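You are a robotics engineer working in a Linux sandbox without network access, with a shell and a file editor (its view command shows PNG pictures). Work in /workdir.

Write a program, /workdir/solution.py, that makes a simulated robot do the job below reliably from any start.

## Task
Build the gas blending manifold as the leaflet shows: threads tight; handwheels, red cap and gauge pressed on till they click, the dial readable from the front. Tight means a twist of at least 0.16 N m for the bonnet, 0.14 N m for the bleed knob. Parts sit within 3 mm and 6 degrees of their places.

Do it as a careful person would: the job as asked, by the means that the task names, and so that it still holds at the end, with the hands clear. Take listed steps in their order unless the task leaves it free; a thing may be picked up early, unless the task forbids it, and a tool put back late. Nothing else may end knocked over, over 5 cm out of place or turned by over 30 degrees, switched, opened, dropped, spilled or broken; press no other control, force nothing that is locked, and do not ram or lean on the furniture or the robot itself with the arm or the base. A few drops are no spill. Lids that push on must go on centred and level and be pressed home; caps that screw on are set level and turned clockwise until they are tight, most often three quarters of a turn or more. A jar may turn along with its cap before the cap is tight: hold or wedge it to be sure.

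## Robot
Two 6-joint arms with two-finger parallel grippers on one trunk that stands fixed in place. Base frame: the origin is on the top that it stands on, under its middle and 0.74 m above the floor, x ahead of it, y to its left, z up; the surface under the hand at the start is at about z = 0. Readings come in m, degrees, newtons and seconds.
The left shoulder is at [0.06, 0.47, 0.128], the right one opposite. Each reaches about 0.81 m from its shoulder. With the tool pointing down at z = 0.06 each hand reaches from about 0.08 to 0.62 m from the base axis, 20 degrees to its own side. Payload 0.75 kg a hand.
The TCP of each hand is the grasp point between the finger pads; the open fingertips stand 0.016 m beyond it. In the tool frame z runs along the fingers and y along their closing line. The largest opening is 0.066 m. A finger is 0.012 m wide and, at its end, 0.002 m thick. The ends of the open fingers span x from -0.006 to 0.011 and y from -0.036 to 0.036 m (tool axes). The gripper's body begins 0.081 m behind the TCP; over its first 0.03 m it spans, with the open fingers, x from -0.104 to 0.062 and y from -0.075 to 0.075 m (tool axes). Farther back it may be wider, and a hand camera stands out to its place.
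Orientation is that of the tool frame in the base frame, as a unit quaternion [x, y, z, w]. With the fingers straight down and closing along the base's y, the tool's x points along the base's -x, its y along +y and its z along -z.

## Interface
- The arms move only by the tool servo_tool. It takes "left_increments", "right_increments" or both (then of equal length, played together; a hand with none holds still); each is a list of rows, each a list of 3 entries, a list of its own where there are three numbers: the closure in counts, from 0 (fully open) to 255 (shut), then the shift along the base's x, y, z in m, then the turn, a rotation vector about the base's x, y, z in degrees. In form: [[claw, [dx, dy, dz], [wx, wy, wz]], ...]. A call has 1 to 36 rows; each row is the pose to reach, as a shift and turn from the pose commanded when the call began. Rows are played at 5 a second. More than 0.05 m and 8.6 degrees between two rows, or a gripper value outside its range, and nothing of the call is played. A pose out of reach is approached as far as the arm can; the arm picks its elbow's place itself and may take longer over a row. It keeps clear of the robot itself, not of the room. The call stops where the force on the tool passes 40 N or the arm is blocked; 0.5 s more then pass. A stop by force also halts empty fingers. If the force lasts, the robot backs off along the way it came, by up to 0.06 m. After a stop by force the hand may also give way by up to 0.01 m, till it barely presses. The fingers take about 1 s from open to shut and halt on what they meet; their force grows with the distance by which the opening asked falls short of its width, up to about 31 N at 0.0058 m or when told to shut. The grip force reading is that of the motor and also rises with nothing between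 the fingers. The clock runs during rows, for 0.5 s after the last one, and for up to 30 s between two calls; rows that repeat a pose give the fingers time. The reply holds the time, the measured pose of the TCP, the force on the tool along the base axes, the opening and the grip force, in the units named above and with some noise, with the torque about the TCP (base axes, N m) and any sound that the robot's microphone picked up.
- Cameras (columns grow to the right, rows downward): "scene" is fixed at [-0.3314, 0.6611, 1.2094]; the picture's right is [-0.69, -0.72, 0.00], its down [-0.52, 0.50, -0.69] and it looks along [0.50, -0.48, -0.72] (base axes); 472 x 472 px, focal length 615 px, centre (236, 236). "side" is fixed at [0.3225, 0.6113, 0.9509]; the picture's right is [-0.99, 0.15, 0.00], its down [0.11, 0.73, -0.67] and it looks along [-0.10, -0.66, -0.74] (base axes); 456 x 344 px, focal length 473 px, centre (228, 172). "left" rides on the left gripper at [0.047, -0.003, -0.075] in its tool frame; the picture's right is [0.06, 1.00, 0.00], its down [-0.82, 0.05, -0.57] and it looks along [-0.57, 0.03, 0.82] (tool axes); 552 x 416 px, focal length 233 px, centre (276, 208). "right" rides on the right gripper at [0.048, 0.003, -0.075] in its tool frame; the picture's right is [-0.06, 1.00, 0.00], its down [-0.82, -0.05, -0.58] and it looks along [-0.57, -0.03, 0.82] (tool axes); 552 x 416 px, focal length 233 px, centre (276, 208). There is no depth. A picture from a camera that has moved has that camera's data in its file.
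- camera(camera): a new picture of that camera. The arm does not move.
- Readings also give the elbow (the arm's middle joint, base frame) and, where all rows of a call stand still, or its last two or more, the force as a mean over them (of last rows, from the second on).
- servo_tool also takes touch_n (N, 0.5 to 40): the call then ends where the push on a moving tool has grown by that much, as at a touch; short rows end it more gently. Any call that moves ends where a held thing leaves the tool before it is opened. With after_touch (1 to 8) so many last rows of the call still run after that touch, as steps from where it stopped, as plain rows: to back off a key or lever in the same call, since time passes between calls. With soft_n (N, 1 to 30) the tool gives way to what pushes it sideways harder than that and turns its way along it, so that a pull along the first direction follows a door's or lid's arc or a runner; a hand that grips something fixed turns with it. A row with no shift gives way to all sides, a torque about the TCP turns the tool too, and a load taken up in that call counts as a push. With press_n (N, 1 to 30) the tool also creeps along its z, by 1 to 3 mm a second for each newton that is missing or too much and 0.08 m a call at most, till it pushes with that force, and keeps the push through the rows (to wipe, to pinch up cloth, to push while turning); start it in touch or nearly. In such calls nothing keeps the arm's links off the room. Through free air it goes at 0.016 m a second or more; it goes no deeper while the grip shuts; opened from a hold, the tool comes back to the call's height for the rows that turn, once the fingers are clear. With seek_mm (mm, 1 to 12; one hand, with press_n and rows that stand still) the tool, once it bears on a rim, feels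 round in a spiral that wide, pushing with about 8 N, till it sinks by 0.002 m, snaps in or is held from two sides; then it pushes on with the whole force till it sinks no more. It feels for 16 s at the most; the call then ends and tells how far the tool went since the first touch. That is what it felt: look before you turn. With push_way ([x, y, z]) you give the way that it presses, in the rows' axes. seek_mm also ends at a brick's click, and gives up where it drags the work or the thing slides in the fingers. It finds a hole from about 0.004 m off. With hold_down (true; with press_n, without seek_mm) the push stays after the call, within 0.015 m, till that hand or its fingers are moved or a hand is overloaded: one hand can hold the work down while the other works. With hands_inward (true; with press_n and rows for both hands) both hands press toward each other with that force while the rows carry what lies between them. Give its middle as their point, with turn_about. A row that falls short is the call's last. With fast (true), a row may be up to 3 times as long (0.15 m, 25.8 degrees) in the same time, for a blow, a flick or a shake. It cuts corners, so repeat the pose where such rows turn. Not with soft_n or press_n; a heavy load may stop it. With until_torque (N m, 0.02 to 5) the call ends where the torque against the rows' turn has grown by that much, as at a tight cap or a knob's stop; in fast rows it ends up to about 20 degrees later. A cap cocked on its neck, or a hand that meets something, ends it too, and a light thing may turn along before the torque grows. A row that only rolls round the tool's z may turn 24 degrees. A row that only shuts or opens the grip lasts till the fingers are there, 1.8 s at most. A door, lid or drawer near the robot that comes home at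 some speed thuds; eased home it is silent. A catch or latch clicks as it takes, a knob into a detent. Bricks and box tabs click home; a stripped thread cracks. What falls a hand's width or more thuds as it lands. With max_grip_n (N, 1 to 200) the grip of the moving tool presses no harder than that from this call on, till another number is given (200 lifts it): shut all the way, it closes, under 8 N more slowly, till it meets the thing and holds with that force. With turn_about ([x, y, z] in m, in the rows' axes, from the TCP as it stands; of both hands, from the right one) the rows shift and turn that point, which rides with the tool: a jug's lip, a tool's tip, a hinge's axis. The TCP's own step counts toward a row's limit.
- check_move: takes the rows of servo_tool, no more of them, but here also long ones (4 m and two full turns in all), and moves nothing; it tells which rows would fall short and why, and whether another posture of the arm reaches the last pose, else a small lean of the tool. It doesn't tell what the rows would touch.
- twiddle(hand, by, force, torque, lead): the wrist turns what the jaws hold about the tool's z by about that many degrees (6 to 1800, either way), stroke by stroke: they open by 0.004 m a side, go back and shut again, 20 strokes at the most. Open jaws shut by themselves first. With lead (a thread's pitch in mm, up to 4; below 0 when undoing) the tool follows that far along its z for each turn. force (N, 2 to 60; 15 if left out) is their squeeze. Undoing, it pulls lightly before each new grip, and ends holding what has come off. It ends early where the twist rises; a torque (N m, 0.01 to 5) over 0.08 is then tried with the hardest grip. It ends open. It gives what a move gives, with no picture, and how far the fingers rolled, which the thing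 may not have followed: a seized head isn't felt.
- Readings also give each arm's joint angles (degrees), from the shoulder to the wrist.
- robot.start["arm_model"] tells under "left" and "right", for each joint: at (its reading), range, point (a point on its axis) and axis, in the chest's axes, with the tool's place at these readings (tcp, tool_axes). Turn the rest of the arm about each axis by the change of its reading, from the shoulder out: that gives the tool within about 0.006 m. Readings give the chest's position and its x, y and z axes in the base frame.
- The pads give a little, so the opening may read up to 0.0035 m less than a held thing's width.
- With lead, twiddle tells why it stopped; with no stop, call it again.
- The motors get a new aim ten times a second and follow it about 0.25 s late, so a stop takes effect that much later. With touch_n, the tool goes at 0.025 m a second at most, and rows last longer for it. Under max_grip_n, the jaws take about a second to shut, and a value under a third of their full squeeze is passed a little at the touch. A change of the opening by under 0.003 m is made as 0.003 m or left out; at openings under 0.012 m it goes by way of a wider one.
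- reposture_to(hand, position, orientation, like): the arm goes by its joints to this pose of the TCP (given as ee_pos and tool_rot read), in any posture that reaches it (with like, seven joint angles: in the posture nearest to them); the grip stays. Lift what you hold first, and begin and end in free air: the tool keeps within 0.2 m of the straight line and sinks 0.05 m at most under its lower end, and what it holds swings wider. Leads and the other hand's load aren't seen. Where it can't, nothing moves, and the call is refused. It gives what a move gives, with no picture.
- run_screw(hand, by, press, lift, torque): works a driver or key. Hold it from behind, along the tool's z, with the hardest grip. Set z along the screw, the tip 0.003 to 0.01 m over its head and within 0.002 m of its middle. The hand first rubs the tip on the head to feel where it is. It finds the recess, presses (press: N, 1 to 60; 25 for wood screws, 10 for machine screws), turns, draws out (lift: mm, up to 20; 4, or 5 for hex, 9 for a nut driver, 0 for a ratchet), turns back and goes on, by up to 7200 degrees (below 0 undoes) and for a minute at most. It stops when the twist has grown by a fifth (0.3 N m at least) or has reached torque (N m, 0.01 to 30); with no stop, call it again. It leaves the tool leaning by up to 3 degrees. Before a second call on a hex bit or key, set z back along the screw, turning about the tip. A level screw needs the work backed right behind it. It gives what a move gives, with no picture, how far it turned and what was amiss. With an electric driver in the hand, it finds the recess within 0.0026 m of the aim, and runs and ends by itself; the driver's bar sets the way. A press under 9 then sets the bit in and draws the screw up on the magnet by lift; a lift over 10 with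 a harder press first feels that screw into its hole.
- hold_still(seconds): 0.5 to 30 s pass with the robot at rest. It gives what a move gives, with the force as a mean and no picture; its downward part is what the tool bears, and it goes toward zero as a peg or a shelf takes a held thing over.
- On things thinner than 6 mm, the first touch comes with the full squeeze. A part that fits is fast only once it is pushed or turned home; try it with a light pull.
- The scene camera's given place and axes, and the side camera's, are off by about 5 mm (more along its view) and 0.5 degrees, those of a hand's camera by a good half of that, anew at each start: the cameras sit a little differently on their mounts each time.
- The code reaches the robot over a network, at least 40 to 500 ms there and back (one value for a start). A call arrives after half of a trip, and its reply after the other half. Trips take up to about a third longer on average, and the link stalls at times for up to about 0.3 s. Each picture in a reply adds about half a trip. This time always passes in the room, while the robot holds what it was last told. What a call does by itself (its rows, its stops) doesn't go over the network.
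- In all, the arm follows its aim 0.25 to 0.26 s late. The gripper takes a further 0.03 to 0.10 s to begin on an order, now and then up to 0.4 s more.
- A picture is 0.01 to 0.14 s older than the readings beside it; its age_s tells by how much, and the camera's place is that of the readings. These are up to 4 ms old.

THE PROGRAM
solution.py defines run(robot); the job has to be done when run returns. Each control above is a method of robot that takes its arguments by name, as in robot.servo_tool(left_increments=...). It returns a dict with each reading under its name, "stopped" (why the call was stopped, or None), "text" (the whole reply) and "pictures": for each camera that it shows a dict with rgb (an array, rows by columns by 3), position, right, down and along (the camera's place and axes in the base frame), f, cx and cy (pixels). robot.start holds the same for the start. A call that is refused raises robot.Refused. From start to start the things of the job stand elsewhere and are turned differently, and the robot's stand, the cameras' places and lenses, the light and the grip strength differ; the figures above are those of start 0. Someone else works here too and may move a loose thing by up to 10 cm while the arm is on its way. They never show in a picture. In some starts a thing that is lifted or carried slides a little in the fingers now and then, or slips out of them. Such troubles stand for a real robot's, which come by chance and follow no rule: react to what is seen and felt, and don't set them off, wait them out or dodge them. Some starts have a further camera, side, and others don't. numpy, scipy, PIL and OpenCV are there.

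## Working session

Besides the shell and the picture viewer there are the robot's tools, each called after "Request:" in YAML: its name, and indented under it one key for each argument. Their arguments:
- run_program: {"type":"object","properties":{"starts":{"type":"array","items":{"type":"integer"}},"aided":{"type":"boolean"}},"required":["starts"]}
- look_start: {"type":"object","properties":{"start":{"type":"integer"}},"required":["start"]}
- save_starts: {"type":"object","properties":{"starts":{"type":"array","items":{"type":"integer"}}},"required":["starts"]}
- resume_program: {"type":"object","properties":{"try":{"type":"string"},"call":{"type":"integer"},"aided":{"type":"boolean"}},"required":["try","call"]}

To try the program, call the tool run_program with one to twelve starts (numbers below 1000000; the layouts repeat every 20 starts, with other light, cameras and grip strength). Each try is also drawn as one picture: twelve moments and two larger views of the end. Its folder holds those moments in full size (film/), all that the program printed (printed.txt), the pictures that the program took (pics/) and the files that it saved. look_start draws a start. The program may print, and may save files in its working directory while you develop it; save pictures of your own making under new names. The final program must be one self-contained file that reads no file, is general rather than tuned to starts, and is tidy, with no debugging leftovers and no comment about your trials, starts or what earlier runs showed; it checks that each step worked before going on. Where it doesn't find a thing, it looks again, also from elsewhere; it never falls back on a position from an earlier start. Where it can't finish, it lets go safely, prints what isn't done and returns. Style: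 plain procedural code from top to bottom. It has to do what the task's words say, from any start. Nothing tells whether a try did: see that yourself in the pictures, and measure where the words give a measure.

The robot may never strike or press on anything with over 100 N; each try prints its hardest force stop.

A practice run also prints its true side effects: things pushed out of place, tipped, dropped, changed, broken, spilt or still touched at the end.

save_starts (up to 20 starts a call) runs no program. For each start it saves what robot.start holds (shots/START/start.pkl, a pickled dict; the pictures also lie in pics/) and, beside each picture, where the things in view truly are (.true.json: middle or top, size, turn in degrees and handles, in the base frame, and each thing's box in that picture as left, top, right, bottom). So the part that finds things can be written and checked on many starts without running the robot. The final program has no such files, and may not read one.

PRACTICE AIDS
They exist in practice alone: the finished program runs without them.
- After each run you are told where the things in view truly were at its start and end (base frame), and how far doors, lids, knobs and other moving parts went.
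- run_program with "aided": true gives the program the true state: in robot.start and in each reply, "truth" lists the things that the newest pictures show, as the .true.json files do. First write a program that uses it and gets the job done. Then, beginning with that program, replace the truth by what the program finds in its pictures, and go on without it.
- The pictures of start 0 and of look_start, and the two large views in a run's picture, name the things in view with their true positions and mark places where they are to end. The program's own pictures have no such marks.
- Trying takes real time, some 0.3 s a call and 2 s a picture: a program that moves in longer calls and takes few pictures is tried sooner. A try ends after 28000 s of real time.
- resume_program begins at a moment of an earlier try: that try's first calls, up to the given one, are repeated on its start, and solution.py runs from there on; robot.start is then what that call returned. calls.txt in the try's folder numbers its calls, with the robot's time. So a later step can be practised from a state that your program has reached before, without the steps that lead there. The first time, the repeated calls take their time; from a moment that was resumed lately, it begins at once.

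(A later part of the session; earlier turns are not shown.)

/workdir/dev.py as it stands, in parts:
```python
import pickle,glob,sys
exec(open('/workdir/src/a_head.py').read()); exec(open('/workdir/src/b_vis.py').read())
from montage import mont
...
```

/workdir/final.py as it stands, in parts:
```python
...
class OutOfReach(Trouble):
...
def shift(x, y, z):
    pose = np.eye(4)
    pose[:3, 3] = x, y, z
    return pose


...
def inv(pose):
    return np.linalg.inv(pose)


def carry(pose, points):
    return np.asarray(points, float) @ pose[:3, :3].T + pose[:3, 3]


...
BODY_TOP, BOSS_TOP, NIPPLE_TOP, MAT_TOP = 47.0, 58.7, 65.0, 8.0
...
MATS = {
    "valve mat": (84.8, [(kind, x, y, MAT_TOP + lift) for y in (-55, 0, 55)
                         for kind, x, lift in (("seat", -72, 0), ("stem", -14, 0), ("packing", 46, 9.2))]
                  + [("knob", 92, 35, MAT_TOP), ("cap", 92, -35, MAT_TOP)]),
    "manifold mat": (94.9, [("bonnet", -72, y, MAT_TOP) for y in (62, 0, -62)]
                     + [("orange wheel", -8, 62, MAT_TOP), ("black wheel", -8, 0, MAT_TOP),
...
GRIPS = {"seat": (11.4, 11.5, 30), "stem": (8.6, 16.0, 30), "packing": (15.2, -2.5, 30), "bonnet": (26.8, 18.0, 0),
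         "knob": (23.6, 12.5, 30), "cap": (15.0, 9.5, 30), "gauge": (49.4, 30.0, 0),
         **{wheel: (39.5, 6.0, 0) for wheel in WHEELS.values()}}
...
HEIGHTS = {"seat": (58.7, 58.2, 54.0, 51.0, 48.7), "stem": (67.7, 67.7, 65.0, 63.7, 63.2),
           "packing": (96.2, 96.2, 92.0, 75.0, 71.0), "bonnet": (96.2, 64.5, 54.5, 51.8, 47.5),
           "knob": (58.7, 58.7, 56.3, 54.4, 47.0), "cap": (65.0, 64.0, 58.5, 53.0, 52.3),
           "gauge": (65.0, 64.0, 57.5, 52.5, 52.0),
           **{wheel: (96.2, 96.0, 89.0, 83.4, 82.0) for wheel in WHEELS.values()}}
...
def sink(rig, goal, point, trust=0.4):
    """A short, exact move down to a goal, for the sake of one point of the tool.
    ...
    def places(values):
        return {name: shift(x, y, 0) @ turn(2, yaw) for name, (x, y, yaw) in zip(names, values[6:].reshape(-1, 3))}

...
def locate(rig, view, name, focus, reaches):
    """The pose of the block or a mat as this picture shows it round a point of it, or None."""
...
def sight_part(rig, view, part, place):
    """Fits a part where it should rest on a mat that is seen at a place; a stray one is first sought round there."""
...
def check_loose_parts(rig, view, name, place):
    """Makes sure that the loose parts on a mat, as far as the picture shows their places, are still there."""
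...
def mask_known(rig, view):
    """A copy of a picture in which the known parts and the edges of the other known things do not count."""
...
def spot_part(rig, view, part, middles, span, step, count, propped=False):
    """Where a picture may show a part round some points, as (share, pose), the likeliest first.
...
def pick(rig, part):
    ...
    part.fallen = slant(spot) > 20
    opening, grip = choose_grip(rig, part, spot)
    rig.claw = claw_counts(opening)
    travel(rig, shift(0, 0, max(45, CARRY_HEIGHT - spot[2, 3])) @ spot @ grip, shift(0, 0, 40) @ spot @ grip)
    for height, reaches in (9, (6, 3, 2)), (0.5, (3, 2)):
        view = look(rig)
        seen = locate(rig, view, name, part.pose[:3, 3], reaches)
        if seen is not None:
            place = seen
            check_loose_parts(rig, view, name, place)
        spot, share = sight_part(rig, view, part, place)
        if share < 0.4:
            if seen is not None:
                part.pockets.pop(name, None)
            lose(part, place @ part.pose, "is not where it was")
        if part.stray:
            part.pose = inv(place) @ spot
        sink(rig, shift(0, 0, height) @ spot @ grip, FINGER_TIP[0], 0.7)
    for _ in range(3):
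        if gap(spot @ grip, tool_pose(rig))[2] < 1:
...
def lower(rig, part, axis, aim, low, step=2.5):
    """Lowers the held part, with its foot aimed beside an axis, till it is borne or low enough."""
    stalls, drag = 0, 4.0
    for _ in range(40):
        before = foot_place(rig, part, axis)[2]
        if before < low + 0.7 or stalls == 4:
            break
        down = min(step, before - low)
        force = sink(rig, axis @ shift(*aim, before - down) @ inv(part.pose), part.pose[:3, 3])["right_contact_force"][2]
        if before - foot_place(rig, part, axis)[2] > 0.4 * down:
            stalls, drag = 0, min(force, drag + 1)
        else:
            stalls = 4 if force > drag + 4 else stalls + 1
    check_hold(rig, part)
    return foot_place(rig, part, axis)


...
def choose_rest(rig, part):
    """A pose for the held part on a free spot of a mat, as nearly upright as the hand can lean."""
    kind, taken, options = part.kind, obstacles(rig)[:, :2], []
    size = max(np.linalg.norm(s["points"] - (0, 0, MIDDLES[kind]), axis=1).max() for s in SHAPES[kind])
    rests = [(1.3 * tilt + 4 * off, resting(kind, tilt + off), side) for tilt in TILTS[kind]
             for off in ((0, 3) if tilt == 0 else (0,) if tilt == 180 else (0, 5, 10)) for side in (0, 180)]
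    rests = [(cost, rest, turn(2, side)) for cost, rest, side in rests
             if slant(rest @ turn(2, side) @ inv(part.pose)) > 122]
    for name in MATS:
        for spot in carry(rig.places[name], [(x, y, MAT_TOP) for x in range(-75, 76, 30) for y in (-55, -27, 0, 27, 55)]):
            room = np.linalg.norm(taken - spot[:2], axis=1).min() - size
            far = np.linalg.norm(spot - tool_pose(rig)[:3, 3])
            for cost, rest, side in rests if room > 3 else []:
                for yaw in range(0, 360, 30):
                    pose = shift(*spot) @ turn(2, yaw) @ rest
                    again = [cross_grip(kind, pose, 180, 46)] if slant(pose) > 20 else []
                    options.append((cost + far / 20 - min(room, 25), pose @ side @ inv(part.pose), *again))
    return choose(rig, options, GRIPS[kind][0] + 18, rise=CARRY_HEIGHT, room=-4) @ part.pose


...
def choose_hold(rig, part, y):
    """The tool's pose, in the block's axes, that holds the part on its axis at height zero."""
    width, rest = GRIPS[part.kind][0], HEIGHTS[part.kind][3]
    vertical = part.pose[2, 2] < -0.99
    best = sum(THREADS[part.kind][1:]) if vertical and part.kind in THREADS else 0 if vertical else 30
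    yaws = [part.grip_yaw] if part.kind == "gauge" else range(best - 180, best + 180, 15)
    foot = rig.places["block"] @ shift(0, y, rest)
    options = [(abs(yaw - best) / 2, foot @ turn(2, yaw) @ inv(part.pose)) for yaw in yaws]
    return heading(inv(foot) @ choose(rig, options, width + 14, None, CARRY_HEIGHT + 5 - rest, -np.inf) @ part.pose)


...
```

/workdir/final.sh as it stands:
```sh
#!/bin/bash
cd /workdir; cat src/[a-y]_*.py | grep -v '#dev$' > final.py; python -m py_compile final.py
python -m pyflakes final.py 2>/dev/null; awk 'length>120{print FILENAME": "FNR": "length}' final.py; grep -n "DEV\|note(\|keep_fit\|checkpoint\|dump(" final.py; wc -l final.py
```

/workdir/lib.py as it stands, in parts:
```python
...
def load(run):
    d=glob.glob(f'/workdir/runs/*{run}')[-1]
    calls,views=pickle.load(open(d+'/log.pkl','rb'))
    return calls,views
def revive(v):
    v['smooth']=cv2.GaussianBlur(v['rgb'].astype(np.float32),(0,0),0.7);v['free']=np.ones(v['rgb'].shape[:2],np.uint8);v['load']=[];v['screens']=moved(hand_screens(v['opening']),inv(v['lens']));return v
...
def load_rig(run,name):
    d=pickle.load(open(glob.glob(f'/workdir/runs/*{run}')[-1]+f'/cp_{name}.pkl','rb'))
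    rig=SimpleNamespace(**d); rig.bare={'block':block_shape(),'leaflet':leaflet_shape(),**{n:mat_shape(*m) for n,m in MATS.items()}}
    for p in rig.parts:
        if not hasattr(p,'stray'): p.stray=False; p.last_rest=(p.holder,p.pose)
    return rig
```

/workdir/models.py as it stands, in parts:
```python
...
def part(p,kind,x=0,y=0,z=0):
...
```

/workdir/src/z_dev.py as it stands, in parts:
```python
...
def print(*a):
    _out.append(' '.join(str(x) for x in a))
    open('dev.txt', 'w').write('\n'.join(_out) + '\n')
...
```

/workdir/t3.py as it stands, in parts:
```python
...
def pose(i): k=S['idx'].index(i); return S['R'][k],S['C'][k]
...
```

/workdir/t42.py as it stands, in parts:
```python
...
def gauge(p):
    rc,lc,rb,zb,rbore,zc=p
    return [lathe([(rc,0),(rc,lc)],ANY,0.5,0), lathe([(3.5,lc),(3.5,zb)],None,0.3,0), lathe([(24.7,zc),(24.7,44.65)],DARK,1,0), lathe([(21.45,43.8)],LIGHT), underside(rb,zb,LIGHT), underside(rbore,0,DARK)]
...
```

```bash
cd /workdir; cat src/b_vis.py src/e_look.py
```

```text
# ---------------------------------------------------------------- shapes and outline fitting

def loft(rings, tint=None, group=None, weight=1.0, spacing=2.0):
    """A convex solid through counter-clockwise rings; a single ring is a flat marking.

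    Its edges are sampled, each sample with the two faces that meet there. The tint is the
    mix of red, green and blue that is higher inside the outline than outside; a tint of
    zeros takes any change of colour, and None makes a solid that only hides others.
    """
    rings = np.array(rings, float)
    ahead = np.roll(rings, -1, axis=1)
    up = unit(np.cross(rings[0] - rings[0].mean(0), ahead[0] - rings[0].mean(0)).sum(0))
    n = rings.shape[1]
    sides = unit(np.cross(ahead[1:] - rings[:-1], rings[1:] - ahead[:-1]))
    faces = np.concatenate([np.tile(-up, (1, n, 1)), sides, np.tile(up, (1, n, 1))])
    start = np.concatenate([rings, rings[:-1]]).reshape(-1, 3)
    end = np.concatenate([ahead, rings[1:]]).reshape(-1, 3)
    one = np.concatenate([faces[:-1], sides]).reshape(-1, 3)
    other = np.concatenate([faces[1:], np.roll(sides, 1, axis=1)]).reshape(-1, 3)
    length = np.linalg.norm(end - start, axis=1)
    count = np.ceil(length / spacing - 0.013).astype(int).clip(1)
    edge = np.repeat(np.arange(len(start)), count)
    along = (np.arange(len(edge)) - np.repeat(np.cumsum(count) - count, count) + 0.5) / count[edge]
    normals = np.vstack([sides.reshape(-1, 3), -up, up])
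    corners = rings.reshape(-1, 3)
    middle = corners.mean(0)
    return dict(points=start[edge] + along[:, None] * (end - start)[edge],
                tangents=unit(end - start)[edge], one=one[edge], other=other[edge],
                weights=weight * (length / count)[edge] / spacing, normals=normals,
                offsets=(corners @ normals.T).max(0), middle=middle, flat=len(rings) == 1,
                radius=np.linalg.norm(corners - middle, axis=1).max(), tint=tint, group=group)


def circle(x, y, z, radius, n=32):
    a = np.arange(n) * 2 * np.pi / n
    return np.c_[x + radius * np.cos(a), y + radius * np.sin(a), np.full(n, z)]


def rectangle(x0, x1, y0, y1, z):
    return [(x0, y0, z), (x1, y0, z), (x1, y1, z), (x0, y1, z)]


def moved(solids, pose, **changes):
    """The solids put at a pose."""
    spin, out = pose[:3, :3].T, []
    for s in solids:
        s = dict(s, points=carry(pose, s["points"]), middle=carry(pose, s["middle"]), **changes)
        for key in ("tangents", "one", "other", "normals"):
            s[key] = s[key] @ spin
        s["offsets"] = s["offsets"] + s["normals"] @ pose[:3, 3]
        out.append(s)
    return out


def pixels(view, points):
    """Where points, given in the camera's axes, lie in the picture."""
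    return points[..., :2] / np.maximum(points[..., 2:], 1e-3) * view["f"] + view["centre"]


def entry_depth(solid, points, margin):
    """How far towards each point (as a share of the way) the line of sight enters the solid."""
    depth = np.full(len(points), np.inf)
    miss = np.linalg.norm(np.cross(unit(points), solid["middle"]), axis=1)
    near = miss < solid["radius"] + 2 * margin
    slope = points[near] @ solid["normals"].T
    cross = (solid["offsets"] + margin) / np.where(np.abs(slope) < 1e-9, 1e-9, slope)
    enter = np.where(slope < 0, cross, 0).max(1)
    leave = np.where(slope < 0, np.inf, cross).min(1)
    depth[near] = np.where(enter < leave, enter, np.inf)
    return depth


def outline(view, solids, pose, screens=(), whole=False):
    """The visible outline samples of solids that stand at a pose in the camera's axes."""
    solids = moved(solids, pose)
    height, width = view["rgb"].shape[:2]
    found = []
    for number, s in enumerate(solids):
        if s["tint"] is None:
            continue
        p = s["points"]
        back, front = (p * s["one"]).sum(1) > 0, (p * s["other"]).sum(1) < 0
        keep = back & front if s["flat"] else back == front
        at = pixels(view, p)
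        keep &= (p[:, 2] > 15) & (whole | (at > 3).all(1) & (at < [width - 4, height - 4]).all(1))
        index = np.flatnonzero(keep)
        across = np.cross(p[index], s["tangents"][index])
        across *= -np.sign(across @ s["middle"])[:, None]
        seen = np.linalg.norm(across, axis=1) / np.linalg.norm(p[index], axis=1)
        found.append(np.c_[p[index], unit(across[:, :2]), np.tile(s["tint"], (len(index), 1)),
                           s["weights"][index] * seen, np.full(len(index), number), index])
    found = np.vstack(found)
    points, owner = found[:, :3], found[:, 9].astype(int)
    outside = points + 0.003 * points[:, 2:] * np.c_[found[:, 3:5], np.zeros(len(found))]
    keep = np.ones(len(found), bool)
    for number, s in enumerate(solids):
        if not s["flat"]:
            kin = np.array([s["group"] is not None and t["group"] == s["group"] for t in solids])
            depth = entry_depth(s, outside, 0.0)
            keep &= (owner == number) | (depth > np.where(kin[owner], 1e3, 0.975))
    for s in screens:
        keep &= entry_depth(s, points, s.get("margin", 1.0)) > 1.0
    found = found[keep]
    return dict(points=found[:, :3], normals=found[:, 3:5], tints=found[:, 5:8],
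                weights=found[:, 8], owner=owner[keep], index=found[:, 10].astype(int))


def edge_profiles(view, line, reach):
    """The strength of the expected edge along each sample's normal, every half pixel."""
    steps = np.arange(-reach - 1, reach + 1.25, 0.5)
    at = pixels(view, line["points"])[:, None] + steps[None, :, None] * line["normals"][:, None]
    colours = cv2.remap(view["smooth"], at.astype(np.float32), None, cv2.INTER_CUBIC,
                        borderMode=cv2.BORDER_REPLICATE)
    change = colours[:, :-4] + colours[:, 1:-3] - colours[:, 3:-1] - colours[:, 4:]
    strength = np.where(line["tints"].any(1)[:, None], (change * line["tints"][:, None]).sum(2),
                        np.linalg.norm(change, axis=2) / 2.5)
    level = 12 + cv2.blur(colours.mean(2), (13, 1))[:, 2:-2]
    peak = np.zeros_like(strength)
    a, b, c = strength[:, :-2], strength[:, 1:-1], strength[:, 2:]
    free = cv2.remap(view["free"], at[:, 3:-3].astype(np.float32), None, cv2.INTER_NEAREST)
    top = (b > a) & (b >= c) & (b > 0) & (free > 0)
    peak[:, 1:-1] = np.where(top, b, 0) / level[:, 1:-1]
    place = np.tile(steps[2:-2], (len(at), 1))
    place[:, 1:-1] += np.where(top, 0.25 * (a - c) / np.minimum(a - 2 * b + c, -1e-6), 0)
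    return place, peak


def outline_slopes(view, line, pivot):
    """How each sample moves along its normal when the solids shift or turn about the pivot."""
    p, n = line["points"], line["normals"]
    pull = np.c_[n, -(n * p[:, :2]).sum(1) / p[:, 2]] * (view["f"] / p[:, 2:])
    return np.c_[pull, np.radians(np.cross(p - pivot, pull))]


def fit_outline(view, solids, pose, spread, reaches, screens=(), pivot=(0, 0, 0)):
    """Moves solids from a guessed pose (in the camera's axes) till their outline lies on edges.

    The spread says how far off the guess may be along and about the solids' own axes, about
    the pivot. The result holds the pose, the share of the outline that was found and its length.
    """
    guess = pose @ shift(*pivot)
    axes = np.kron(np.eye(2), guess[:3, :3])
    prior = axes @ np.diag(1 / np.square(spread, dtype=float)) @ axes.T
    for reach in reaches:
        line = outline(view, solids, pose, screens)
        if len(line["points"]) < 6:
            return dict(pose=pose, share=0.0, length=0.0, line=line, hit=line["weights"] * 0,
                        covariance=np.linalg.inv(prior))
        place, contrast = edge_profiles(view, line, reach)
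        strength = contrast ** 2 / (contrast ** 2 + 0.17 ** 2)
        centre = carry(pose, pivot)
        slopes = outline_slopes(view, line, centre)
        off = gap(guess, pose @ shift(*pivot))
        step, rows = np.zeros(6), np.arange(len(place))
        for width in np.geomspace(reach / 1.5, max(0.6, reach / 8), 8):
            score = strength / (1 + ((place - (slopes @ step)[:, None]) / width) ** 2) ** 2
            best = score.argmax(1)
            hit, target = score[rows, best], place[rows, best]
            weights = hit * line["weights"] / max(width, 1.0) ** 2
            normal = slopes.T @ (slopes * weights[:, None]) + prior
            step = np.linalg.solve(normal, slopes.T @ (weights * target) - prior @ off)
        pose = shift(*centre) @ nudge(step) @ shift(*-centre) @ pose
    column, row = pixels(view, line["points"]).round().astype(int).T
    length = line["weights"] @ (0.4 + 0.6 * view["free"][row, column])
    near = 1 / (1 + ((place - (slopes @ step)[:, None]) / 0.8) ** 4)
    hit = (near * contrast ** 2 / (contrast ** 2 + 0.08 ** 2)).max(1)
    return dict(pose=pose, share=hit @ line["weights"] / length, length=length, line=line, hit=hit,
                covariance=np.linalg.inv(normal))


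def make_view(picture):
    """A picture with its camera's data; edges count only in its free pixels."""
    axes = np.eye(4)
    axes[:3, :3] = Rotation.from_matrix(np.c_[picture["right"], picture["down"], picture["along"]]).as_matrix()
    axes[:3, 3] = 1000 * np.asarray(picture["position"])
    rgb = np.asarray(picture["rgb"])
    return dict(rgb=rgb, smooth=cv2.GaussianBlur(rgb.astype(np.float32), (0, 0), 0.7), read=axes,
                f=picture["f"], centre=np.array([picture["cx"], picture["cy"]]) - 0.5,
                free=np.ones(rgb.shape[:2], np.uint8))


def outline_scores(view, line, moves, blur):
    """The share of an outline that lies near edges after each of many moves (in the camera's axes)."""
    if blur not in view:
        soft = cv2.GaussianBlur(view["smooth"], (0, 0), blur)
        slopes = np.stack(np.gradient(soft, axis=(1, 0)), axis=2)
        view[blur] = slopes * (2.5 * np.hypot(blur, 1) / (12 + soft.mean(2)))[..., None, None]
    height, width = view["rgb"].shape[:2]
    ends = line["points"] + 0.002 * line["points"][:, 2:] * np.c_[line["normals"], 0 * line["weights"]]
    scores = []
    for some in np.array_split(moves, len(moves) * len(ends) // 200000 + 1):
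        at, out = (pixels(view, p @ some[:, :3, :3].transpose(0, 2, 1) + some[:, None, :3, 3])
                   for p in (line["points"], ends))
        column, row = np.rint(at).astype(int).transpose(2, 0, 1)
        inside = (column >= 0) & (column < width) & (row >= 0) & (row < height)
        where = row.clip(0, height - 1), column.clip(0, width - 1)
        inside &= view["free"][where] > 0
        change = np.einsum("mpdc,mpd->mpc", view[blur][where], unit(at - out))
        strength = np.where(line["tints"].any(1), (change * line["tints"]).sum(2),
                            np.linalg.norm(change, axis=2) / 2.5)
        scores.append((inside * strength / (np.abs(strength) + 0.2)) @ line["weights"])
    return np.concatenate(scores) / (line["weights"].sum() + 1e-9)


# ---------------------------------------------------------------- looking

def look(rig):
    """A new picture of the hand's camera, with the camera's place as calibrated."""
    view = make_view(rig.robot.camera(camera="right")["pictures"]["right"])
    tool = view["read"] @ inv(LENS)
    rig.biases.append((tool - forward(rig.joints))[:3, 3])
    view["joints"] = backward(shift(*-np.median(rig.biases, axis=0)) @ tool, rig.joints)
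    rig.joints, rig.slack = view["joints"], rig.slack + rig.joints - view["joints"]
    view["camera"] = tool_pose(rig) @ rig.lens
    view["screens"] = moved(hand_screens(rig.opening), inv(rig.lens))
    view["load"] = [s for part in rig.parts if part.holder == "hand"
                    for s in moved(SHAPES[part.kind], inv(rig.lens) @ part.pose, margin=1.5)]
    return view


def best_fit(view, solids, guesses, *settings, **options):
    fits = [fit_outline(view, solids, guess, *settings, **options) for guess in guesses]
    return max(fits, key=lambda fit: fit["share"] * min(fit["length"], 150))


def calibrate_lens(rig, view):
    """Finds where the camera sits on the hand from the outline of the fingers."""
    solids, guess, steps = finger_shape(rig.opening), inv(LENS), np.arange(-9, 9.1, 1.5)
    moves = np.array([shift(x, y, z) for x in steps for y in steps for z in steps[::2]])
    scores = outline_scores(view, outline(view, solids, guess), moves, 2.0)
    fit = best_fit(view, solids, moves[np.argsort(-scores)[:3]] @ guess, (5, 5, 5, 0.3, 0.3, 0.3), (5, 3, 2))
    if fit["share"] > 0.7:
        rig.lens = inv(fit["pose"])
        view["camera"] = tool_pose(rig) @ rig.lens
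        view["screens"] = moved(hand_screens(rig.opening), fit["pose"])
    return fit["share"] > 0.7


def candidates(view, solids, middle, span, step, yaws, count):
    """The likeliest distinct poses (in the camera's axes) of a thing that stands round a pose, with scores."""
    seen = inv(view["camera"]) @ middle
    line = outline(view, solids, seen, whole=True)
    thin = np.flatnonzero(line["weights"] > 0)
    line = {key: values[thin[::len(thin) // 120 + 1]] for key, values in line.items()}
    steps = np.arange(-span, span + 0.1, step)
    places = np.array([(x, y, yaw) for x in steps for y in steps for yaw in yaws])
    poses = np.array([turn(2, yaw) for yaw in yaws] * len(steps) ** 2)
    poses[:, :2, 3] = places[:, :2]
    poses = seen @ poses
    blur = round(2.4 * step * view["f"] / np.linalg.norm(seen[:3, 3])) / 4
    scores, found = outline_scores(view, line, poses @ inv(seen), blur), []
    for _ in range(count):
        best = scores.argmax()
        found.append((scores[best], poses[best]))
        scores[np.abs(places - places[best]).max(1) < 2.5 * step] = -1
    return found


def thing_shape(rig, name):
    """A mat or the block with the parts that are known to be on it; stray ones only hide the rest."""
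    solids = list(rig.bare[name])
    for part in rig.parts:
        if part.holder == name:
            solids += [dict(s, group=id(part), tint=None if part.stray else s["tint"])
                       for s in moved(SHAPES[part.kind], part.pose)]
    return solids


def level(pose):
    return shift(pose[0, 3], pose[1, 3], 0) @ turn(2, heading(pose))


def calibrate_arm(rig):
    """Finds the errors of the joint readings, and the things' places, that agree with all sightings."""
    names = sorted({name for name, _, _ in rig.sightings})

    def places(values):
        return {name: shift(x, y, 0) @ turn(2, yaw) for name, (x, y, yaw) in zip(names, values[6:].reshape(-1, 3))}

    def misfit(values):
        poses = places(values)
        errors = [gap(forward(joints + values[:6]), poses[name] @ tool) / [1, 1, 1, 0.3, 0.3, 0.3]
                  for name, joints, tool in rig.sightings]
        return np.r_[np.ravel(errors), values[:6] / [1.5, 0.5, 0.5, 4, 2.5, 2.5]]

    guess = [(*rig.places[name][:2, 3], heading(rig.places[name])) for name in names]
    values = least_squares(misfit, np.r_[rig.offsets, np.ravel(guess)], loss="soft_l1", f_scale=2).x
    rig.offsets = values[:6]
    rig.places.update(places(values))


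def discover(rig, view, name, near, span):
    """Searches a picture for the block, a mat or the leaflet round a pose, and gives its pose there or None."""
    solids = thing_shape(rig, name)
    marks = solids[2:8] if name == "block" else solids
    guesses = [inv(view["camera"]) @ near]
    if span:
        guesses += [pose for _, pose in candidates(view, marks, near, span, 6.0, np.arange(-32, 33, 4), 5)]
    fit = best_fit(view, solids, guesses, (15, 15, 15, 3, 3, 4), (10, 6, 4, 3), view["screens"] + view["load"])
    pose = view["camera"] @ fit["pose"]
    keep_fit(view, fit) #dev
    if fit["share"] < (0.8 if name == "leaflet" else 0.55) or fit["length"] < 100 or pose[2, 2] < 0.985:
        return None
    rig.places[name] = level(pose)
    return pose


def locate(rig, view, name, focus, reaches):
    """The pose of the block or a mat as this picture shows it round a point of it, or None."""
    guess = inv(view["camera"]) @ rig.places[name]
    for settings in ((2, 2, 1.5, 0.4, 0.4, 0.6), reaches), ((8, 8, 3, 0.6, 0.6, 3), (24, 12, 6, 3, 2)):
        fit = fit_outline(view, thing_shape(rig, name), guess, *settings, view["screens"] + view["load"], focus)
        if fit["share"] > 0.5 and fit["length"] > 60:
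            pose = view["camera"] @ fit["pose"]
            keep_fit(view, fit); note('sight', name, f"{fit['share']:.2f}/{fit['length']:.0f}", gap(rig.places[name] @ shift(*focus), pose @ shift(*focus))) #dev
            rig.places[name] = level(pose @ shift(*focus)) @ shift(-focus[0], -focus[1], 0)
            return pose
    note('NOT LOCATED', name, f"{fit['share']:.2f}/{fit['length']:.0f}") #dev
    return None


def dial_turn(view, pose):
    """How far the dial of a gauge (at a pose in the camera's axes) is turned, by its needle at zero."""
    needle = [(r, 0, 44.8) for r in np.arange(4, 16, 0.5)]
    tail = [(-r, side, 44.8) for r in range(4, 9) for side in (-0.6, 0, 0.6)]
    angles = np.arange(-180, 180)
    at = pixels(view, np.array([carry(pose @ turn(2, 135 + angle), needle + tail) for angle in angles]))
    light = cv2.remap(view["smooth"], at.astype(np.float32), None, cv2.INTER_LINEAR).mean(2)
    return angles[(light ** 3).mean(1).argmin()]


def fit_part(view, kind, guesses, spread, reaches=(4, 2, 2), screens=()):
    """Fits a part's outline from guessed poses in the base frame, and gives its pose and the share found.

    The spread is along and about level axes through the part's middle, of which y is its own.
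    """
    tilt = np.degrees(np.arctan2(-guesses[0][2, 0], guesses[0][2, 2]))
    inner = turn(1, tilt) @ shift(0, 0, -MIDDLES[kind])
    fit = best_fit(view, moved(SHAPES[kind], inner), inv(view["camera"]) @ np.array(guesses) @ inv(inner),
                   spread, reaches, view["screens"] + list(screens))
    pose = view["camera"] @ fit["pose"] @ inner
    if DEV.verbose: note('  fit', kind, f"{fit['share']:.2f}/{fit['length']:.0f}", gap(np.eye(4), inner @ inv(guesses[0]) @ pose @ inv(inner)), dial_turn(view, fit["pose"] @ inner) if kind == 'gauge' else ''); keep_fit(view, fit) #dev
    if kind == "gauge" and slant(pose) < 20:
        pose = pose @ turn(2, dial_turn(view, fit["pose"] @ inner))
    return pose, fit["share"] * (fit["length"] > 10)
```

```bash
cd /workdir; python - <<'E'
import re
def sub(f,a,b):
    s=open(f).read(); assert s.count(a)==1,(f,a,s.count(a)); open(f,'w').write(s.replace(a,b))
sub('src/i_hand.py','''            place = seen
            check_loose_parts(rig, view, name, place)
''','''            place = seen
            if not part.stray:
                check_loose_parts(rig, view, name, place)
''')
sub('src/i_hand.py','''        force = sink(rig, axis @ shift(*aim, before - down) @ inv(part.pose), part.pose[:3, 3])["right_contact_force"][2]
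''','''        reply = sink(rig, axis @ shift(*aim, before - down) @ inv(part.pose), part.pose[:3, 3])
        force = reply["right_contact_force"][2]
''')
sub('src/i_hand.py','''    for name in MATS:
        for spot in carry(rig.places[name], [(x, y, MAT_TOP) for x in range(-75, 76, 30) for y in (-55, -27, 0, 27, 55)]):
''','''    grid = [(x, y, MAT_TOP) for x in range(-75, 76, 30) for y in (-55, -27, 0, 27, 55)]
    for name in MATS:
        for spot in carry(rig.places[name], grid):
''')
s=open('src/a_head.py').read()
open('src/a_head.py','w').write('''"""Builds the gas blending manifold with the right arm and the camera on its hand.

The block, the two mats and the parts are found by fitting the outlines of their known shapes to the pictures.
The same fits calibrate the camera and the joints, and aim every grip and every insertion. Each of the three
valves gets a seat, a stem, a packing ring, a bonnet and its handwheel; then come the bleed knob, the red cap and
the gauge. Each step is checked by eye and by feel, and a part that was moved or has fallen is sought anew.

Lengths are in mm, angles in degrees, and poses are 4 x 4 matrices in the base frame unless said otherwise.
"""
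'''+s)
E
./final.sh; python - <<'E'
import ast,collections,re
src=open('/workdir/final.py').read(); t=ast.parse(src)
names=collections.Counter(n.id for n in ast.walk(t) if isinstance(n,ast.Name) and isinstance(n.ctx,ast.Load))
for n in t.body:
    if isinstance(n,(ast.FunctionDef,ast.ClassDef)) and not names[n.name]: print('unused def',n.name)
    if isinstance(n,ast.Assign):
        for x in ast.walk(n.targets[0]):
            if isinstance(x,ast.Name) and not names[x.id]: print('unused const',x.id)
    if isinstance(n,ast.FunctionDef):
        st={x.id for x in ast.walk(n) if isinstance(x,ast.Name) and isinstance(x.ctx,ast.Store)}|{a.arg for a in n.args.args}
        ld={x.id for x in ast.walk(n) if isinstance(x,ast.Name) and isinstance(x.ctx,ast.Load)}
        if st-ld-{'_'}: print(n.name,'unused locals',st-ld-{'_'})
for k in re.findall(r'(\w+)=',src):
    pass
for k in ('covariance','owner','index','hit','line','read','load','length'):
    print(k,len(re.findall(r'\["%s"\]'%k,src)))
E
grep -n "#" final.py | grep -v "^[0-9]*:# ---" | cut -c1-150
```

```text
1611 final.py
unused def run
covariance 0
owner 0
index 0
hit 0
line 0
read 1
load 3
length 4
378:# Each mat: its half width, and its pockets as (kind of part, x, y, height of the part's foot).
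390:# For each kind of part: the width and the height at which the fingers' ends grip it, and the tool's usual lean.
395:# For each kind of part, heights of its foot over the table: where it would first meet the block, where it
396:# may catch on a rim, below which it has passed all rims, where it is set down, and where it ends.
403:# For each threaded part: its pitch, and the middle and half the width of the hand's strokes (degrees).
407:# For each part that is pressed on, the hardest push.
410:# For each kind of part, the height of the middle of what the fingers hold.
414:# For each kind of part, the tilts at which it can come to rest.
440:# The gripper's body, its camera and the wrist, in the tool's axes.
1217:    if part.kind == "cap":  # the grip squeezes it out of its shape
```

```bash
cd /workdir; python - <<'E'
def sub(f,a,b):
    s=open(f).read(); assert s.count(a)==1,(f,a,s.count(a)); open(f,'w').write(s.replace(a,b))
f='src/b_vis.py'
sub(f,'np.full(len(index), number), index])','np.full(len(index), number)])')
sub(f,'''    return dict(points=found[:, :3], normals=found[:, 3:5], tints=found[:, 5:8],
                weights=found[:, 8], owner=owner[keep], index=found[:, 10].astype(int))
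''','''    return dict(points=found[:, :3], normals=found[:, 3:5], tints=found[:, 5:8], weights=found[:, 8])
''')
sub(f,'''            return dict(pose=pose, share=0.0, length=0.0, line=line, hit=line["weights"] * 0,
                        covariance=np.linalg.inv(prior))
''','''            return dict(pose=pose, share=0.0, length=0.0, line=line, hit=line["weights"] * 0) #dev
            return dict(pose=pose, share=0.0, length=0.0)
''')
sub(f,'''    return dict(pose=pose, share=hit @ line["weights"] / length, length=length, line=line, hit=hit,
                covariance=np.linalg.inv(normal))
''','''    return dict(pose=pose, share=hit @ line["weights"] / length, length=length, line=line, hit=hit) #dev
    return dict(pose=pose, share=hit @ line["weights"] / length, length=length)
''')
sub('src/j_mount.py','''    width, rest = GRIPS[part.kind][0], HEIGHTS[part.kind][3]
''','''    width, rest = GRIPS[part.kind][0], HEIGHTS[part.kind][3]
''')
sub('src/j_mount.py','''"""The tool's pose, in the block's axes, that holds the part on its axis at height zero."""''','''"""How far to turn the held part against the block, so that the hand has room over its place."""''')
E
./final.sh; cat > t52.py <<'E'
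import pickle,glob,numpy as np,importlib.util,cv2
from types import SimpleNamespace
spec=importlib.util.spec_from_file_location('final','/workdir/final.py'); F=importlib.util.module_from_spec(spec); spec.loader.exec_module(F)
import lib
calls,views=lib.load('034_start11'); rig=lib.load_rig('034_start11','survey')
v=lib.revive(views[7])
p=F.locate(rig,v,'valve mat',np.array([-72,55,8.]),(6,3,2)); print(p[:3,3])
part=rig.parts[0]
for part in rig.parts:
    if part.kind=='seat': print(F.sight_part(rig,v,part,p)[1])
print(F.spot_part(rig,F.mask_known(rig,lib.revive(views[21])),part,[np.array([377.,-578,8])],30,3.0,10)[0][0])
E
python t52.py; cp final.py solution.py; rm -rf src_035; cp -r src src_035; free -m
```

```text
1608 final.py
[314.25  56.82  -0.17]
0.0
0.4930247291256284
0.5258349339501701
0.20789390069151603
               total        used        free      shared  buff/cache   available
Mem:            3984         418        3250          13         556        3566
Swap:              0           0           0
```

Request:
run_program:
  starts: [32,33,34,35,36,37]

```text
start 32: the program ran to its end; ended at 1279 s after 723 calls; force stops 0; side effects: none; picture: runs/035_start32/film.png
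truly, at the start (base frame, m): manifold block middle [0.343, -0.242, 0.033], turned -84.0 degrees; valve seat middle [0.248, 0.1, 0.017], turned -90.0 degrees; valve stem middle [0.306, 0.1, 0.024], turned -90.0 degrees; stem packing middle [0.366, 0.1, 0.02], turned -90.0 degrees; valve seat middle [0.248, 0.045, 0.017], turned -90.0 degrees; valve stem middle [0.306, 0.045, 0.024], turned -90.0 degrees; stem packing middle [0.366, 0.045, 0.02], turned -90.0 degrees; valve seat middle [0.248, -0.01, 0.017], turned -90.0 degrees; valve stem middle [0.306, -0.01, 0.024], turned -90.0 degrees; stem packing middle [0.366, -0.01, 0.02], turned -90.0 degrees; bonnet middle [0.248, -0.473, 0.025], turned -90.0 degrees; black handwheel middle [0.312, -0.535, 0.018], turned -90.0 degrees; bonnet middle [0.248, -0.535, 0.025], turned -90.0 degrees; green handwheel middle [0.312, -0.597, 0.018], turned -90.0 degrees; bonnet middle [0.248, -0.597, 0.025], turned -90.0 degrees; orange handwheel middle [0.312, -0.473, 0.018], turned -90.0 degrees
truly, at the end (base frame, m): manifold block middle [0.342, -0.242, 0.033], turned -83.0 degrees; bonnet middle [0.336, -0.195, 0.064], turned 59.0 degrees; black handwheel middle [0.337, -0.195, 0.093], turned -83.0 degrees; bonnet middle [0.344, -0.257, 0.064], turned 60.0 degrees; green handwheel middle [0.344, -0.258, 0.093], turned -83.0 degrees; bonnet middle [0.351, -0.32, 0.064], turned 62.0 degrees; orange handwheel middle [0.352, -0.319, 0.093], turned -80.0 degrees; bleed knob middle [0.33, -0.141, 0.058], turned -155.0 degrees; red outlet cap middle [0.325, -0.1, 0.062], turned -124.0 degrees; line gauge middle [0.358, -0.38, 0.074], turned -83.0 degrees; orange towel middle [0.248, 0.31, 0.019], its own corners [[0.218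, 0.262, 0.003], [0.162, 0.346, 0.003], [0.197, 0.359, 0.04], [0.371, 0.225, 0.003]], 36% lying open; manifold leaflet middle [0.557, -0.262, 0.133], turned -91.0 degrees; manifold parts board middle [0.32, -0.535, 0.008], turned -90.0 degrees; valve parts board middle [0.32, 0.043, 0.01], turned -90.0 degrees
Mishap: the orange wheel is not where it was.
The manifold is built.

start 33: the program ran to its end; ended at 1303 s after 719 calls; force stops 0; side effects: none; picture: runs/035_start33/film.png
truly, at the start (base frame, m): manifold block middle [0.329, -0.243, 0.033], turned -96.0 degrees; valve seat middle [0.248, 0.1, 0.017], turned -90.0 degrees; valve stem middle [0.306, 0.1, 0.024], turned -90.0 degrees; stem packing middle [0.366, 0.1, 0.02], turned -90.0 degrees; valve seat middle [0.248, 0.045, 0.017], turned -90.0 degrees; valve stem middle [0.306, 0.045, 0.024], turned -90.0 degrees; stem packing middle [0.366, 0.045, 0.02], turned -90.0 degrees; valve seat middle [0.248, -0.01, 0.017], turned -90.0 degrees; valve stem middle [0.306, -0.01, 0.024], turned -90.0 degrees; stem packing middle [0.366, -0.01, 0.02], turned -90.0 degrees; bonnet middle [0.248, -0.473, 0.025], turned -90.0 degrees; black handwheel middle [0.312, -0.535, 0.018], turned -90.0 degrees; bonnet middle [0.248, -0.535, 0.025], turned -90.0 degrees; green handwheel middle [0.312, -0.597, 0.018], turned -90.0 degrees; bonnet middle [0.248, -0.597, 0.025], turned -90.0 degrees; orange handwheel middle [0.312, -0.473, 0.018], turned -90.0 degrees
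truly, at the end (base frame, m): manifold block middle [0.329, -0.243, 0.033], turned -96.0 degrees; valve seat middle [0.32, -0.321, 0.058], turned -137.0 degrees; valve stem middle [0.32, -0.321, 0.08], turned -129.0 degrees; stem packing middle [0.32, -0.321, 0.073], turned -125.0 degrees; valve seat middle [0.327, -0.258, 0.058], turned -136.0 degrees; valve stem middle [0.328, -0.258, 0.08], turned -131.0 degrees; stem packing middle [0.328, -0.258, 0.073], turned -120.0 degrees; valve seat middle [0.334, -0.196, 0.058], turned -135.0 degrees; valve stem middle [0.334, -0.196, 0.08], turned -153.0 degrees; bonnet middle [0.334, -0.196, 0.064], turned 47.0 degrees; black handwheel middle [0.334, -0.196, 0.093], turned -102.0 degrees; bonnet middle [0.327, -0.258, 0.064], turned 41.0 degrees; green handwheel middle [0.328, -0.258, 0.093], turned -96.0 degrees; bonnet middle [0.32, -0.321, 0.064], turned 44.0 degrees; orange handwheel middle [0.32, -0.321, 0.093], turned -96.0 degrees; bleed knob middle [0.34, -0.142, 0.058], turned -163.0 degrees
Mishap: the cap is not where it was.
The manifold is built.

start 34: the program ran to its end; ended at 1369 s after 751 calls; force stops 0; side effects: none; picture: runs/035_start34/film.png
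truly, at the start (base frame, m): manifold block middle [0.327, -0.241, 0.033], turned -85.0 degrees; valve seat middle [0.248, 0.1, 0.017], turned -90.0 degrees; valve stem middle [0.306, 0.1, 0.024], turned -90.0 degrees; stem packing middle [0.366, 0.1, 0.02], turned -90.0 degrees; valve seat middle [0.248, 0.045, 0.017], turned -90.0 degrees; valve stem middle [0.306, 0.045, 0.024], turned -90.0 degrees; stem packing middle [0.366, 0.045, 0.02], turned -90.0 degrees; valve seat middle [0.248, -0.01, 0.017], turned -90.0 degrees; valve stem middle [0.306, -0.01, 0.024], turned -90.0 degrees; stem packing middle [0.366, -0.01, 0.02], turned -90.0 degrees; bonnet middle [0.248, -0.473, 0.025], turned -90.0 degrees; black handwheel middle [0.312, -0.535, 0.018], turned -90.0 degrees; bonnet middle [0.248, -0.535, 0.025], turned -90.0 degrees; green handwheel middle [0.312, -0.597, 0.018], turned -90.0 degrees; bonnet middle [0.248, -0.597, 0.025], turned -90.0 degrees; orange handwheel middle [0.312, -0.473, 0.018], turned -90.0 degrees
truly, at the end (base frame, m): manifold block middle [0.326, -0.242, 0.033], turned -85.0 degrees; bonnet middle [0.322, -0.194, 0.064], turned 55.0 degrees; black handwheel middle [0.323, -0.194, 0.093], turned -86.0 degrees; bonnet middle [0.328, -0.256, 0.064], turned 55.0 degrees; green handwheel middle [0.328, -0.257, 0.093], turned -85.0 degrees; bonnet middle [0.333, -0.319, 0.064], turned 68.0 degrees; orange handwheel middle [0.333, -0.319, 0.093], turned -86.0 degrees; bleed knob middle [0.318, -0.14, 0.058], turned -157.0 degrees; red outlet cap middle [0.314, -0.099, 0.062], turned -125.0 degrees; line gauge middle [0.338, -0.38, 0.074], turned -85.0 degrees; manifold leaflet middle [0.563, -0.202, 0.133], turned -91.0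 degrees; orange towel middle [0.247, 0.31, 0.019], its own corners [[0.218, 0.262, 0.003], [0.162, 0.346, 0.003], [0.197, 0.359, 0.04], [0.371, 0.226, 0.003]], 36% lying open; valve parts board middle [0.32, 0.042, 0.01], turned -90.0 degrees; manifold parts board middle [0.32, -0.535, 0.008], turned -90.0 degrees
Mishap: the arm was stopped: stopped in row 8 (right hand): the held thing left the tool; the commanded pose is now the measured one.
Mishap: the bonnet is not where it was.
The manifold is built.

start 35: the program ran to its end; ended at 1217 s after 718 calls; force stops 0; side effects: none; picture: runs/035_start35/film.png
truly, at the start (base frame, m): manifold block middle [0.306, -0.238, 0.033], turned -92.0 degrees; valve seat middle [0.248, 0.1, 0.017], turned -90.0 degrees; valve stem middle [0.306, 0.1, 0.024], turned -90.0 degrees; stem packing middle [0.366, 0.1, 0.02], turned -90.0 degrees; valve seat middle [0.248, 0.045, 0.017], turned -90.0 degrees; valve stem middle [0.306, 0.045, 0.024], turned -90.0 degrees; stem packing middle [0.366, 0.045, 0.02], turned -90.0 degrees; valve seat middle [0.248, -0.01, 0.017], turned -90.0 degrees; valve stem middle [0.306, -0.01, 0.024], turned -90.0 degrees; stem packing middle [0.366, -0.01, 0.02], turned -90.0 degrees; bonnet middle [0.248, -0.473, 0.025], turned -90.0 degrees; black handwheel middle [0.312, -0.535, 0.018], turned -90.0 degrees; bonnet middle [0.248, -0.535, 0.025], turned -90.0 degrees; green handwheel middle [0.312, -0.597, 0.018], turned -90.0 degrees; bonnet middle [0.248, -0.597, 0.025], turned -90.0 degrees; orange handwheel middle [0.312, -0.473, 0.018], turned -90.0 degrees
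truly, at the end (base frame, m): manifold block middle [0.306, -0.238, 0.033], turned -92.0 degrees; bonnet middle [0.307, -0.19, 0.064], turned 50.0 degrees; black handwheel middle [0.308, -0.19, 0.093], turned -92.0 degrees; bonnet middle [0.305, -0.253, 0.064], turned 49.0 degrees; green handwheel middle [0.306, -0.253, 0.093], turned -91.0 degrees; bonnet middle [0.303, -0.316, 0.064], turned 54.0 degrees; orange handwheel middle [0.304, -0.317, 0.093], turned -91.0 degrees; bleed knob middle [0.309, -0.136, 0.058], turned -177.0 degrees; red outlet cap middle [0.31, -0.095, 0.062], turned -118.0 degrees; line gauge middle [0.302, -0.377, 0.074], turned -92.0 degrees; manifold leaflet middle [0.555, -0.329, 0.133], turned -90.0 degrees; orange towel middle [0.248, 0.31, 0.019], its own corners [[0.218, 0.262, 0.003], [0.162, 0.346, 0.003], [0.197, 0.359, 0.04], [0.371, 0.225, 0.003]], 36% lying open; manifold parts board middle [0.32, -0.535, 0.008], turned -90.0 degrees; valve parts board middle [0.321, 0.044, 0.01], turned -90.0 degrees
The manifold is built.

start 36: the program ran to its end; ended at 1254 s after 717 calls; force stops 0; side effects: none; picture: runs/035_start36/film.png
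truly, at the start (base frame, m): manifold block middle [0.307, -0.252, 0.033], turned -92.0 degrees; valve seat middle [0.248, 0.1, 0.017], turned -90.0 degrees; valve stem middle [0.306, 0.1, 0.024], turned -90.0 degrees; stem packing middle [0.366, 0.1, 0.02], turned -90.0 degrees; valve seat middle [0.248, 0.045, 0.017], turned -90.0 degrees; valve stem middle [0.306, 0.045, 0.024], turned -90.0 degrees; stem packing middle [0.366, 0.045, 0.02], turned -90.0 degrees; valve seat middle [0.248, -0.01, 0.017], turned -90.0 degrees; valve stem middle [0.306, -0.01, 0.024], turned -90.0 degrees; stem packing middle [0.366, -0.01, 0.02], turned -90.0 degrees; bonnet middle [0.248, -0.473, 0.025], turned -90.0 degrees; black handwheel middle [0.312, -0.535, 0.018], turned -90.0 degrees; bonnet middle [0.248, -0.535, 0.025], turned -90.0 degrees; green handwheel middle [0.312, -0.597, 0.018], turned -90.0 degrees; bonnet middle [0.248, -0.597, 0.025], turned -90.0 degrees; orange handwheel middle [0.312, -0.473, 0.018], turned -90.0 degrees
truly, at the end (base frame, m): manifold block middle [0.306, -0.253, 0.033], turned -92.0 degrees; valve seat middle [0.303, -0.331, 0.058], turned -133.0 degrees; valve stem middle [0.304, -0.331, 0.08], turned -129.0 degrees; stem packing middle [0.304, -0.33, 0.073], turned -123.0 degrees; valve seat middle [0.305, -0.268, 0.058], turned -132.0 degrees; valve stem middle [0.306, -0.268, 0.08], turned -126.0 degrees; stem packing middle [0.306, -0.268, 0.073], turned -122.0 degrees; valve seat middle [0.308, -0.204, 0.058], turned -129.0 degrees; valve stem middle [0.309, -0.205, 0.08], turned -123.0 degrees; stem packing middle [0.309, -0.205, 0.073], turned -120.0 degrees; bonnet middle [0.308, -0.205, 0.064], turned 50.0 degrees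; black handwheel middle [0.309, -0.205, 0.093], turned -92.0 degrees; bonnet middle [0.306, -0.268, 0.064], turned 50.0 degrees; green handwheel middle [0.306, -0.268, 0.093], turned -92.0 degrees; bonnet middle [0.303, -0.331, 0.064], turned 51.0 degrees; orange handwheel middle [0.304, -0.331, 0.093], turned -91.0 degrees
The manifold is built.

start 37: the program ran to its end; ended at 1158 s after 712 calls; force stops 0; side effects: none; picture: runs/035_start37/film.png
truly, at the start (base frame, m): manifold block middle [0.302, -0.249, 0.033], turned -90.0 degrees; valve seat middle [0.248, 0.1, 0.017], turned -90.0 degrees; valve stem middle [0.306, 0.1, 0.024], turned -90.0 degrees; stem packing middle [0.366, 0.1, 0.02], turned -90.0 degrees; valve seat middle [0.248, 0.045, 0.017], turned -90.0 degrees; valve stem middle [0.306, 0.045, 0.024], turned -90.0 degrees; stem packing middle [0.366, 0.045, 0.02], turned -90.0 degrees; valve seat middle [0.248, -0.01, 0.017], turned -90.0 degrees; valve stem middle [0.306, -0.01, 0.024], turned -90.0 degrees; stem packing middle [0.366, -0.01, 0.02], turned -90.0 degrees; bonnet middle [0.248, -0.473, 0.025], turned -90.0 degrees; black handwheel middle [0.312, -0.535, 0.018], turned -90.0 degrees; bonnet middle [0.248, -0.535, 0.025], turned -90.0 degrees; green handwheel middle [0.312, -0.597, 0.018], turned -90.0 degrees; bonnet middle [0.248, -0.597, 0.025], turned -90.0 degrees; orange handwheel middle [0.312, -0.473, 0.018], turned -90.0 degrees
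truly, at the end (base frame, m): manifold block middle [0.301, -0.25, 0.033], turned -90.0 degrees; bonnet middle [0.301, -0.202, 0.064], turned 53.0 degrees; black handwheel middle [0.302, -0.202, 0.093], turned -91.0 degrees; bonnet middle [0.301, -0.265, 0.064], turned 52.0 degrees; green handwheel middle [0.301, -0.264, 0.093], turned -90.0 degrees; bonnet middle [0.301, -0.328, 0.064], turned 50.0 degrees; orange handwheel middle [0.301, -0.328, 0.093], turned -90.0 degrees; bleed knob middle [0.301, -0.148, 0.058], turned -162.0 degrees; red outlet cap middle [0.301, -0.107, 0.062], turned -129.0 degrees; line gauge middle [0.301, -0.389, 0.074], turned -90.0 degrees; manifold leaflet middle [0.578, -0.242, 0.133], turned -91.0 degrees; orange towel middle [0.247, 0.31, 0.019], its own corners [[0.218, 0.262, 0.003], [0.162, 0.346, 0.003], [0.197, 0.359, 0.04], [0.371, 0.226, 0.003]], 36% lying open; valve parts board middle [0.319, 0.043, 0.01], turned -90.0 degrees; manifold parts board middle [0.32, -0.535, 0.008], turned -90.0 degrees
The manifold is built.
```

```bash
cd /workdir; ls runs/035_start33 runs/035_start33/film; ls runs/035_start33/pics | wc -l; head -c 1500 runs/035_start33/calls.txt; echo; grep -n "torque" runs/035_start33/calls.txt | head -5 | cut -c1-300
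```

```text
runs/035_start33:
calls.txt
film
film.png
pics
printed.txt
solution.py

runs/035_start33/film:
00_0s.png
01_48s.png
02_99s.png
03_144s.png
04_205s.png
05_325s.png
06_453s.png
07_696s.png
08_813s.png
09_950s.png
10_1173s.png
11_1303s.png
292
1 2.1 s servo_tool
2 2.3 s camera
3 7.2 s servo_tool
4 7.4 s camera
5 9.9 s servo_tool
6 10.1 s camera
7 13.2 s servo_tool
8 13.4 s camera
9 17.0 s servo_tool
10 17.3 s camera
11 25.2 s servo_tool
12 25.4 s camera
13 30.6 s servo_tool
14 30.8 s camera
15 34.9 s servo_tool
16 35.1 s camera
17 41.0 s servo_tool
18 41.2 s camera
19 45.0 s servo_tool
20 45.2 s camera
21 47.6 s servo_tool
22 47.8 s camera
23 49.3 s servo_tool
24 51.3 s servo_tool
25 51.5 s camera
26 54.7 s servo_tool
27 57.8 s servo_tool
28 58.0 s camera
29 60.3 s servo_tool
30 60.5 s camera
31 61.6 s servo_tool
32 62.5 s servo_tool
33 63.4 s servo_tool
34 64.3 s servo_tool
35 65.2 s servo_tool
36 66.1 s servo_tool
37 67.8 s servo_tool
38 69.8 s servo_tool
39 70.0 s camera
40 71.9 s servo_tool
41 75.4 s servo_tool
42 75.6 s camera
43 79.6 s servo_tool
44 79.8 s camera
45 82.2 s servo_tool
46 82.4 s camera
47 84.0 s servo_tool
48 86.0 s servo_tool
49 86.1 s camera
50 89.4 s servo_tool
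51 93.4 s servo_tool
52 93.5 s camera
53 96.2 s servo_tool
54 96.4 s camera
55 97.7 s servo_tool
56 98.6 s servo_tool
57 99.5 s servo_tool
58 100.4 s servo_tool
59 101.2 s servo_tool
60 102.1 s servo_tool
61 103.8 s servo_tool
62 105.7 s servo_tool
63 105.9 s camera
64 108.0 s servo_tool
65 112.0 s servo_tool
66 112.1 s camera
67 115.2 s servo_tool
68 115.4 s camera
69 117.5 s servo_tool
70 117.7 s camera
71 119.1 s servo_tool
72 121.1 s servo_tool
73 121.3 s camera
74 124.6 s servo_tool
75 129.4 s servo_tool
76 129.6 s camera
77 132.
```

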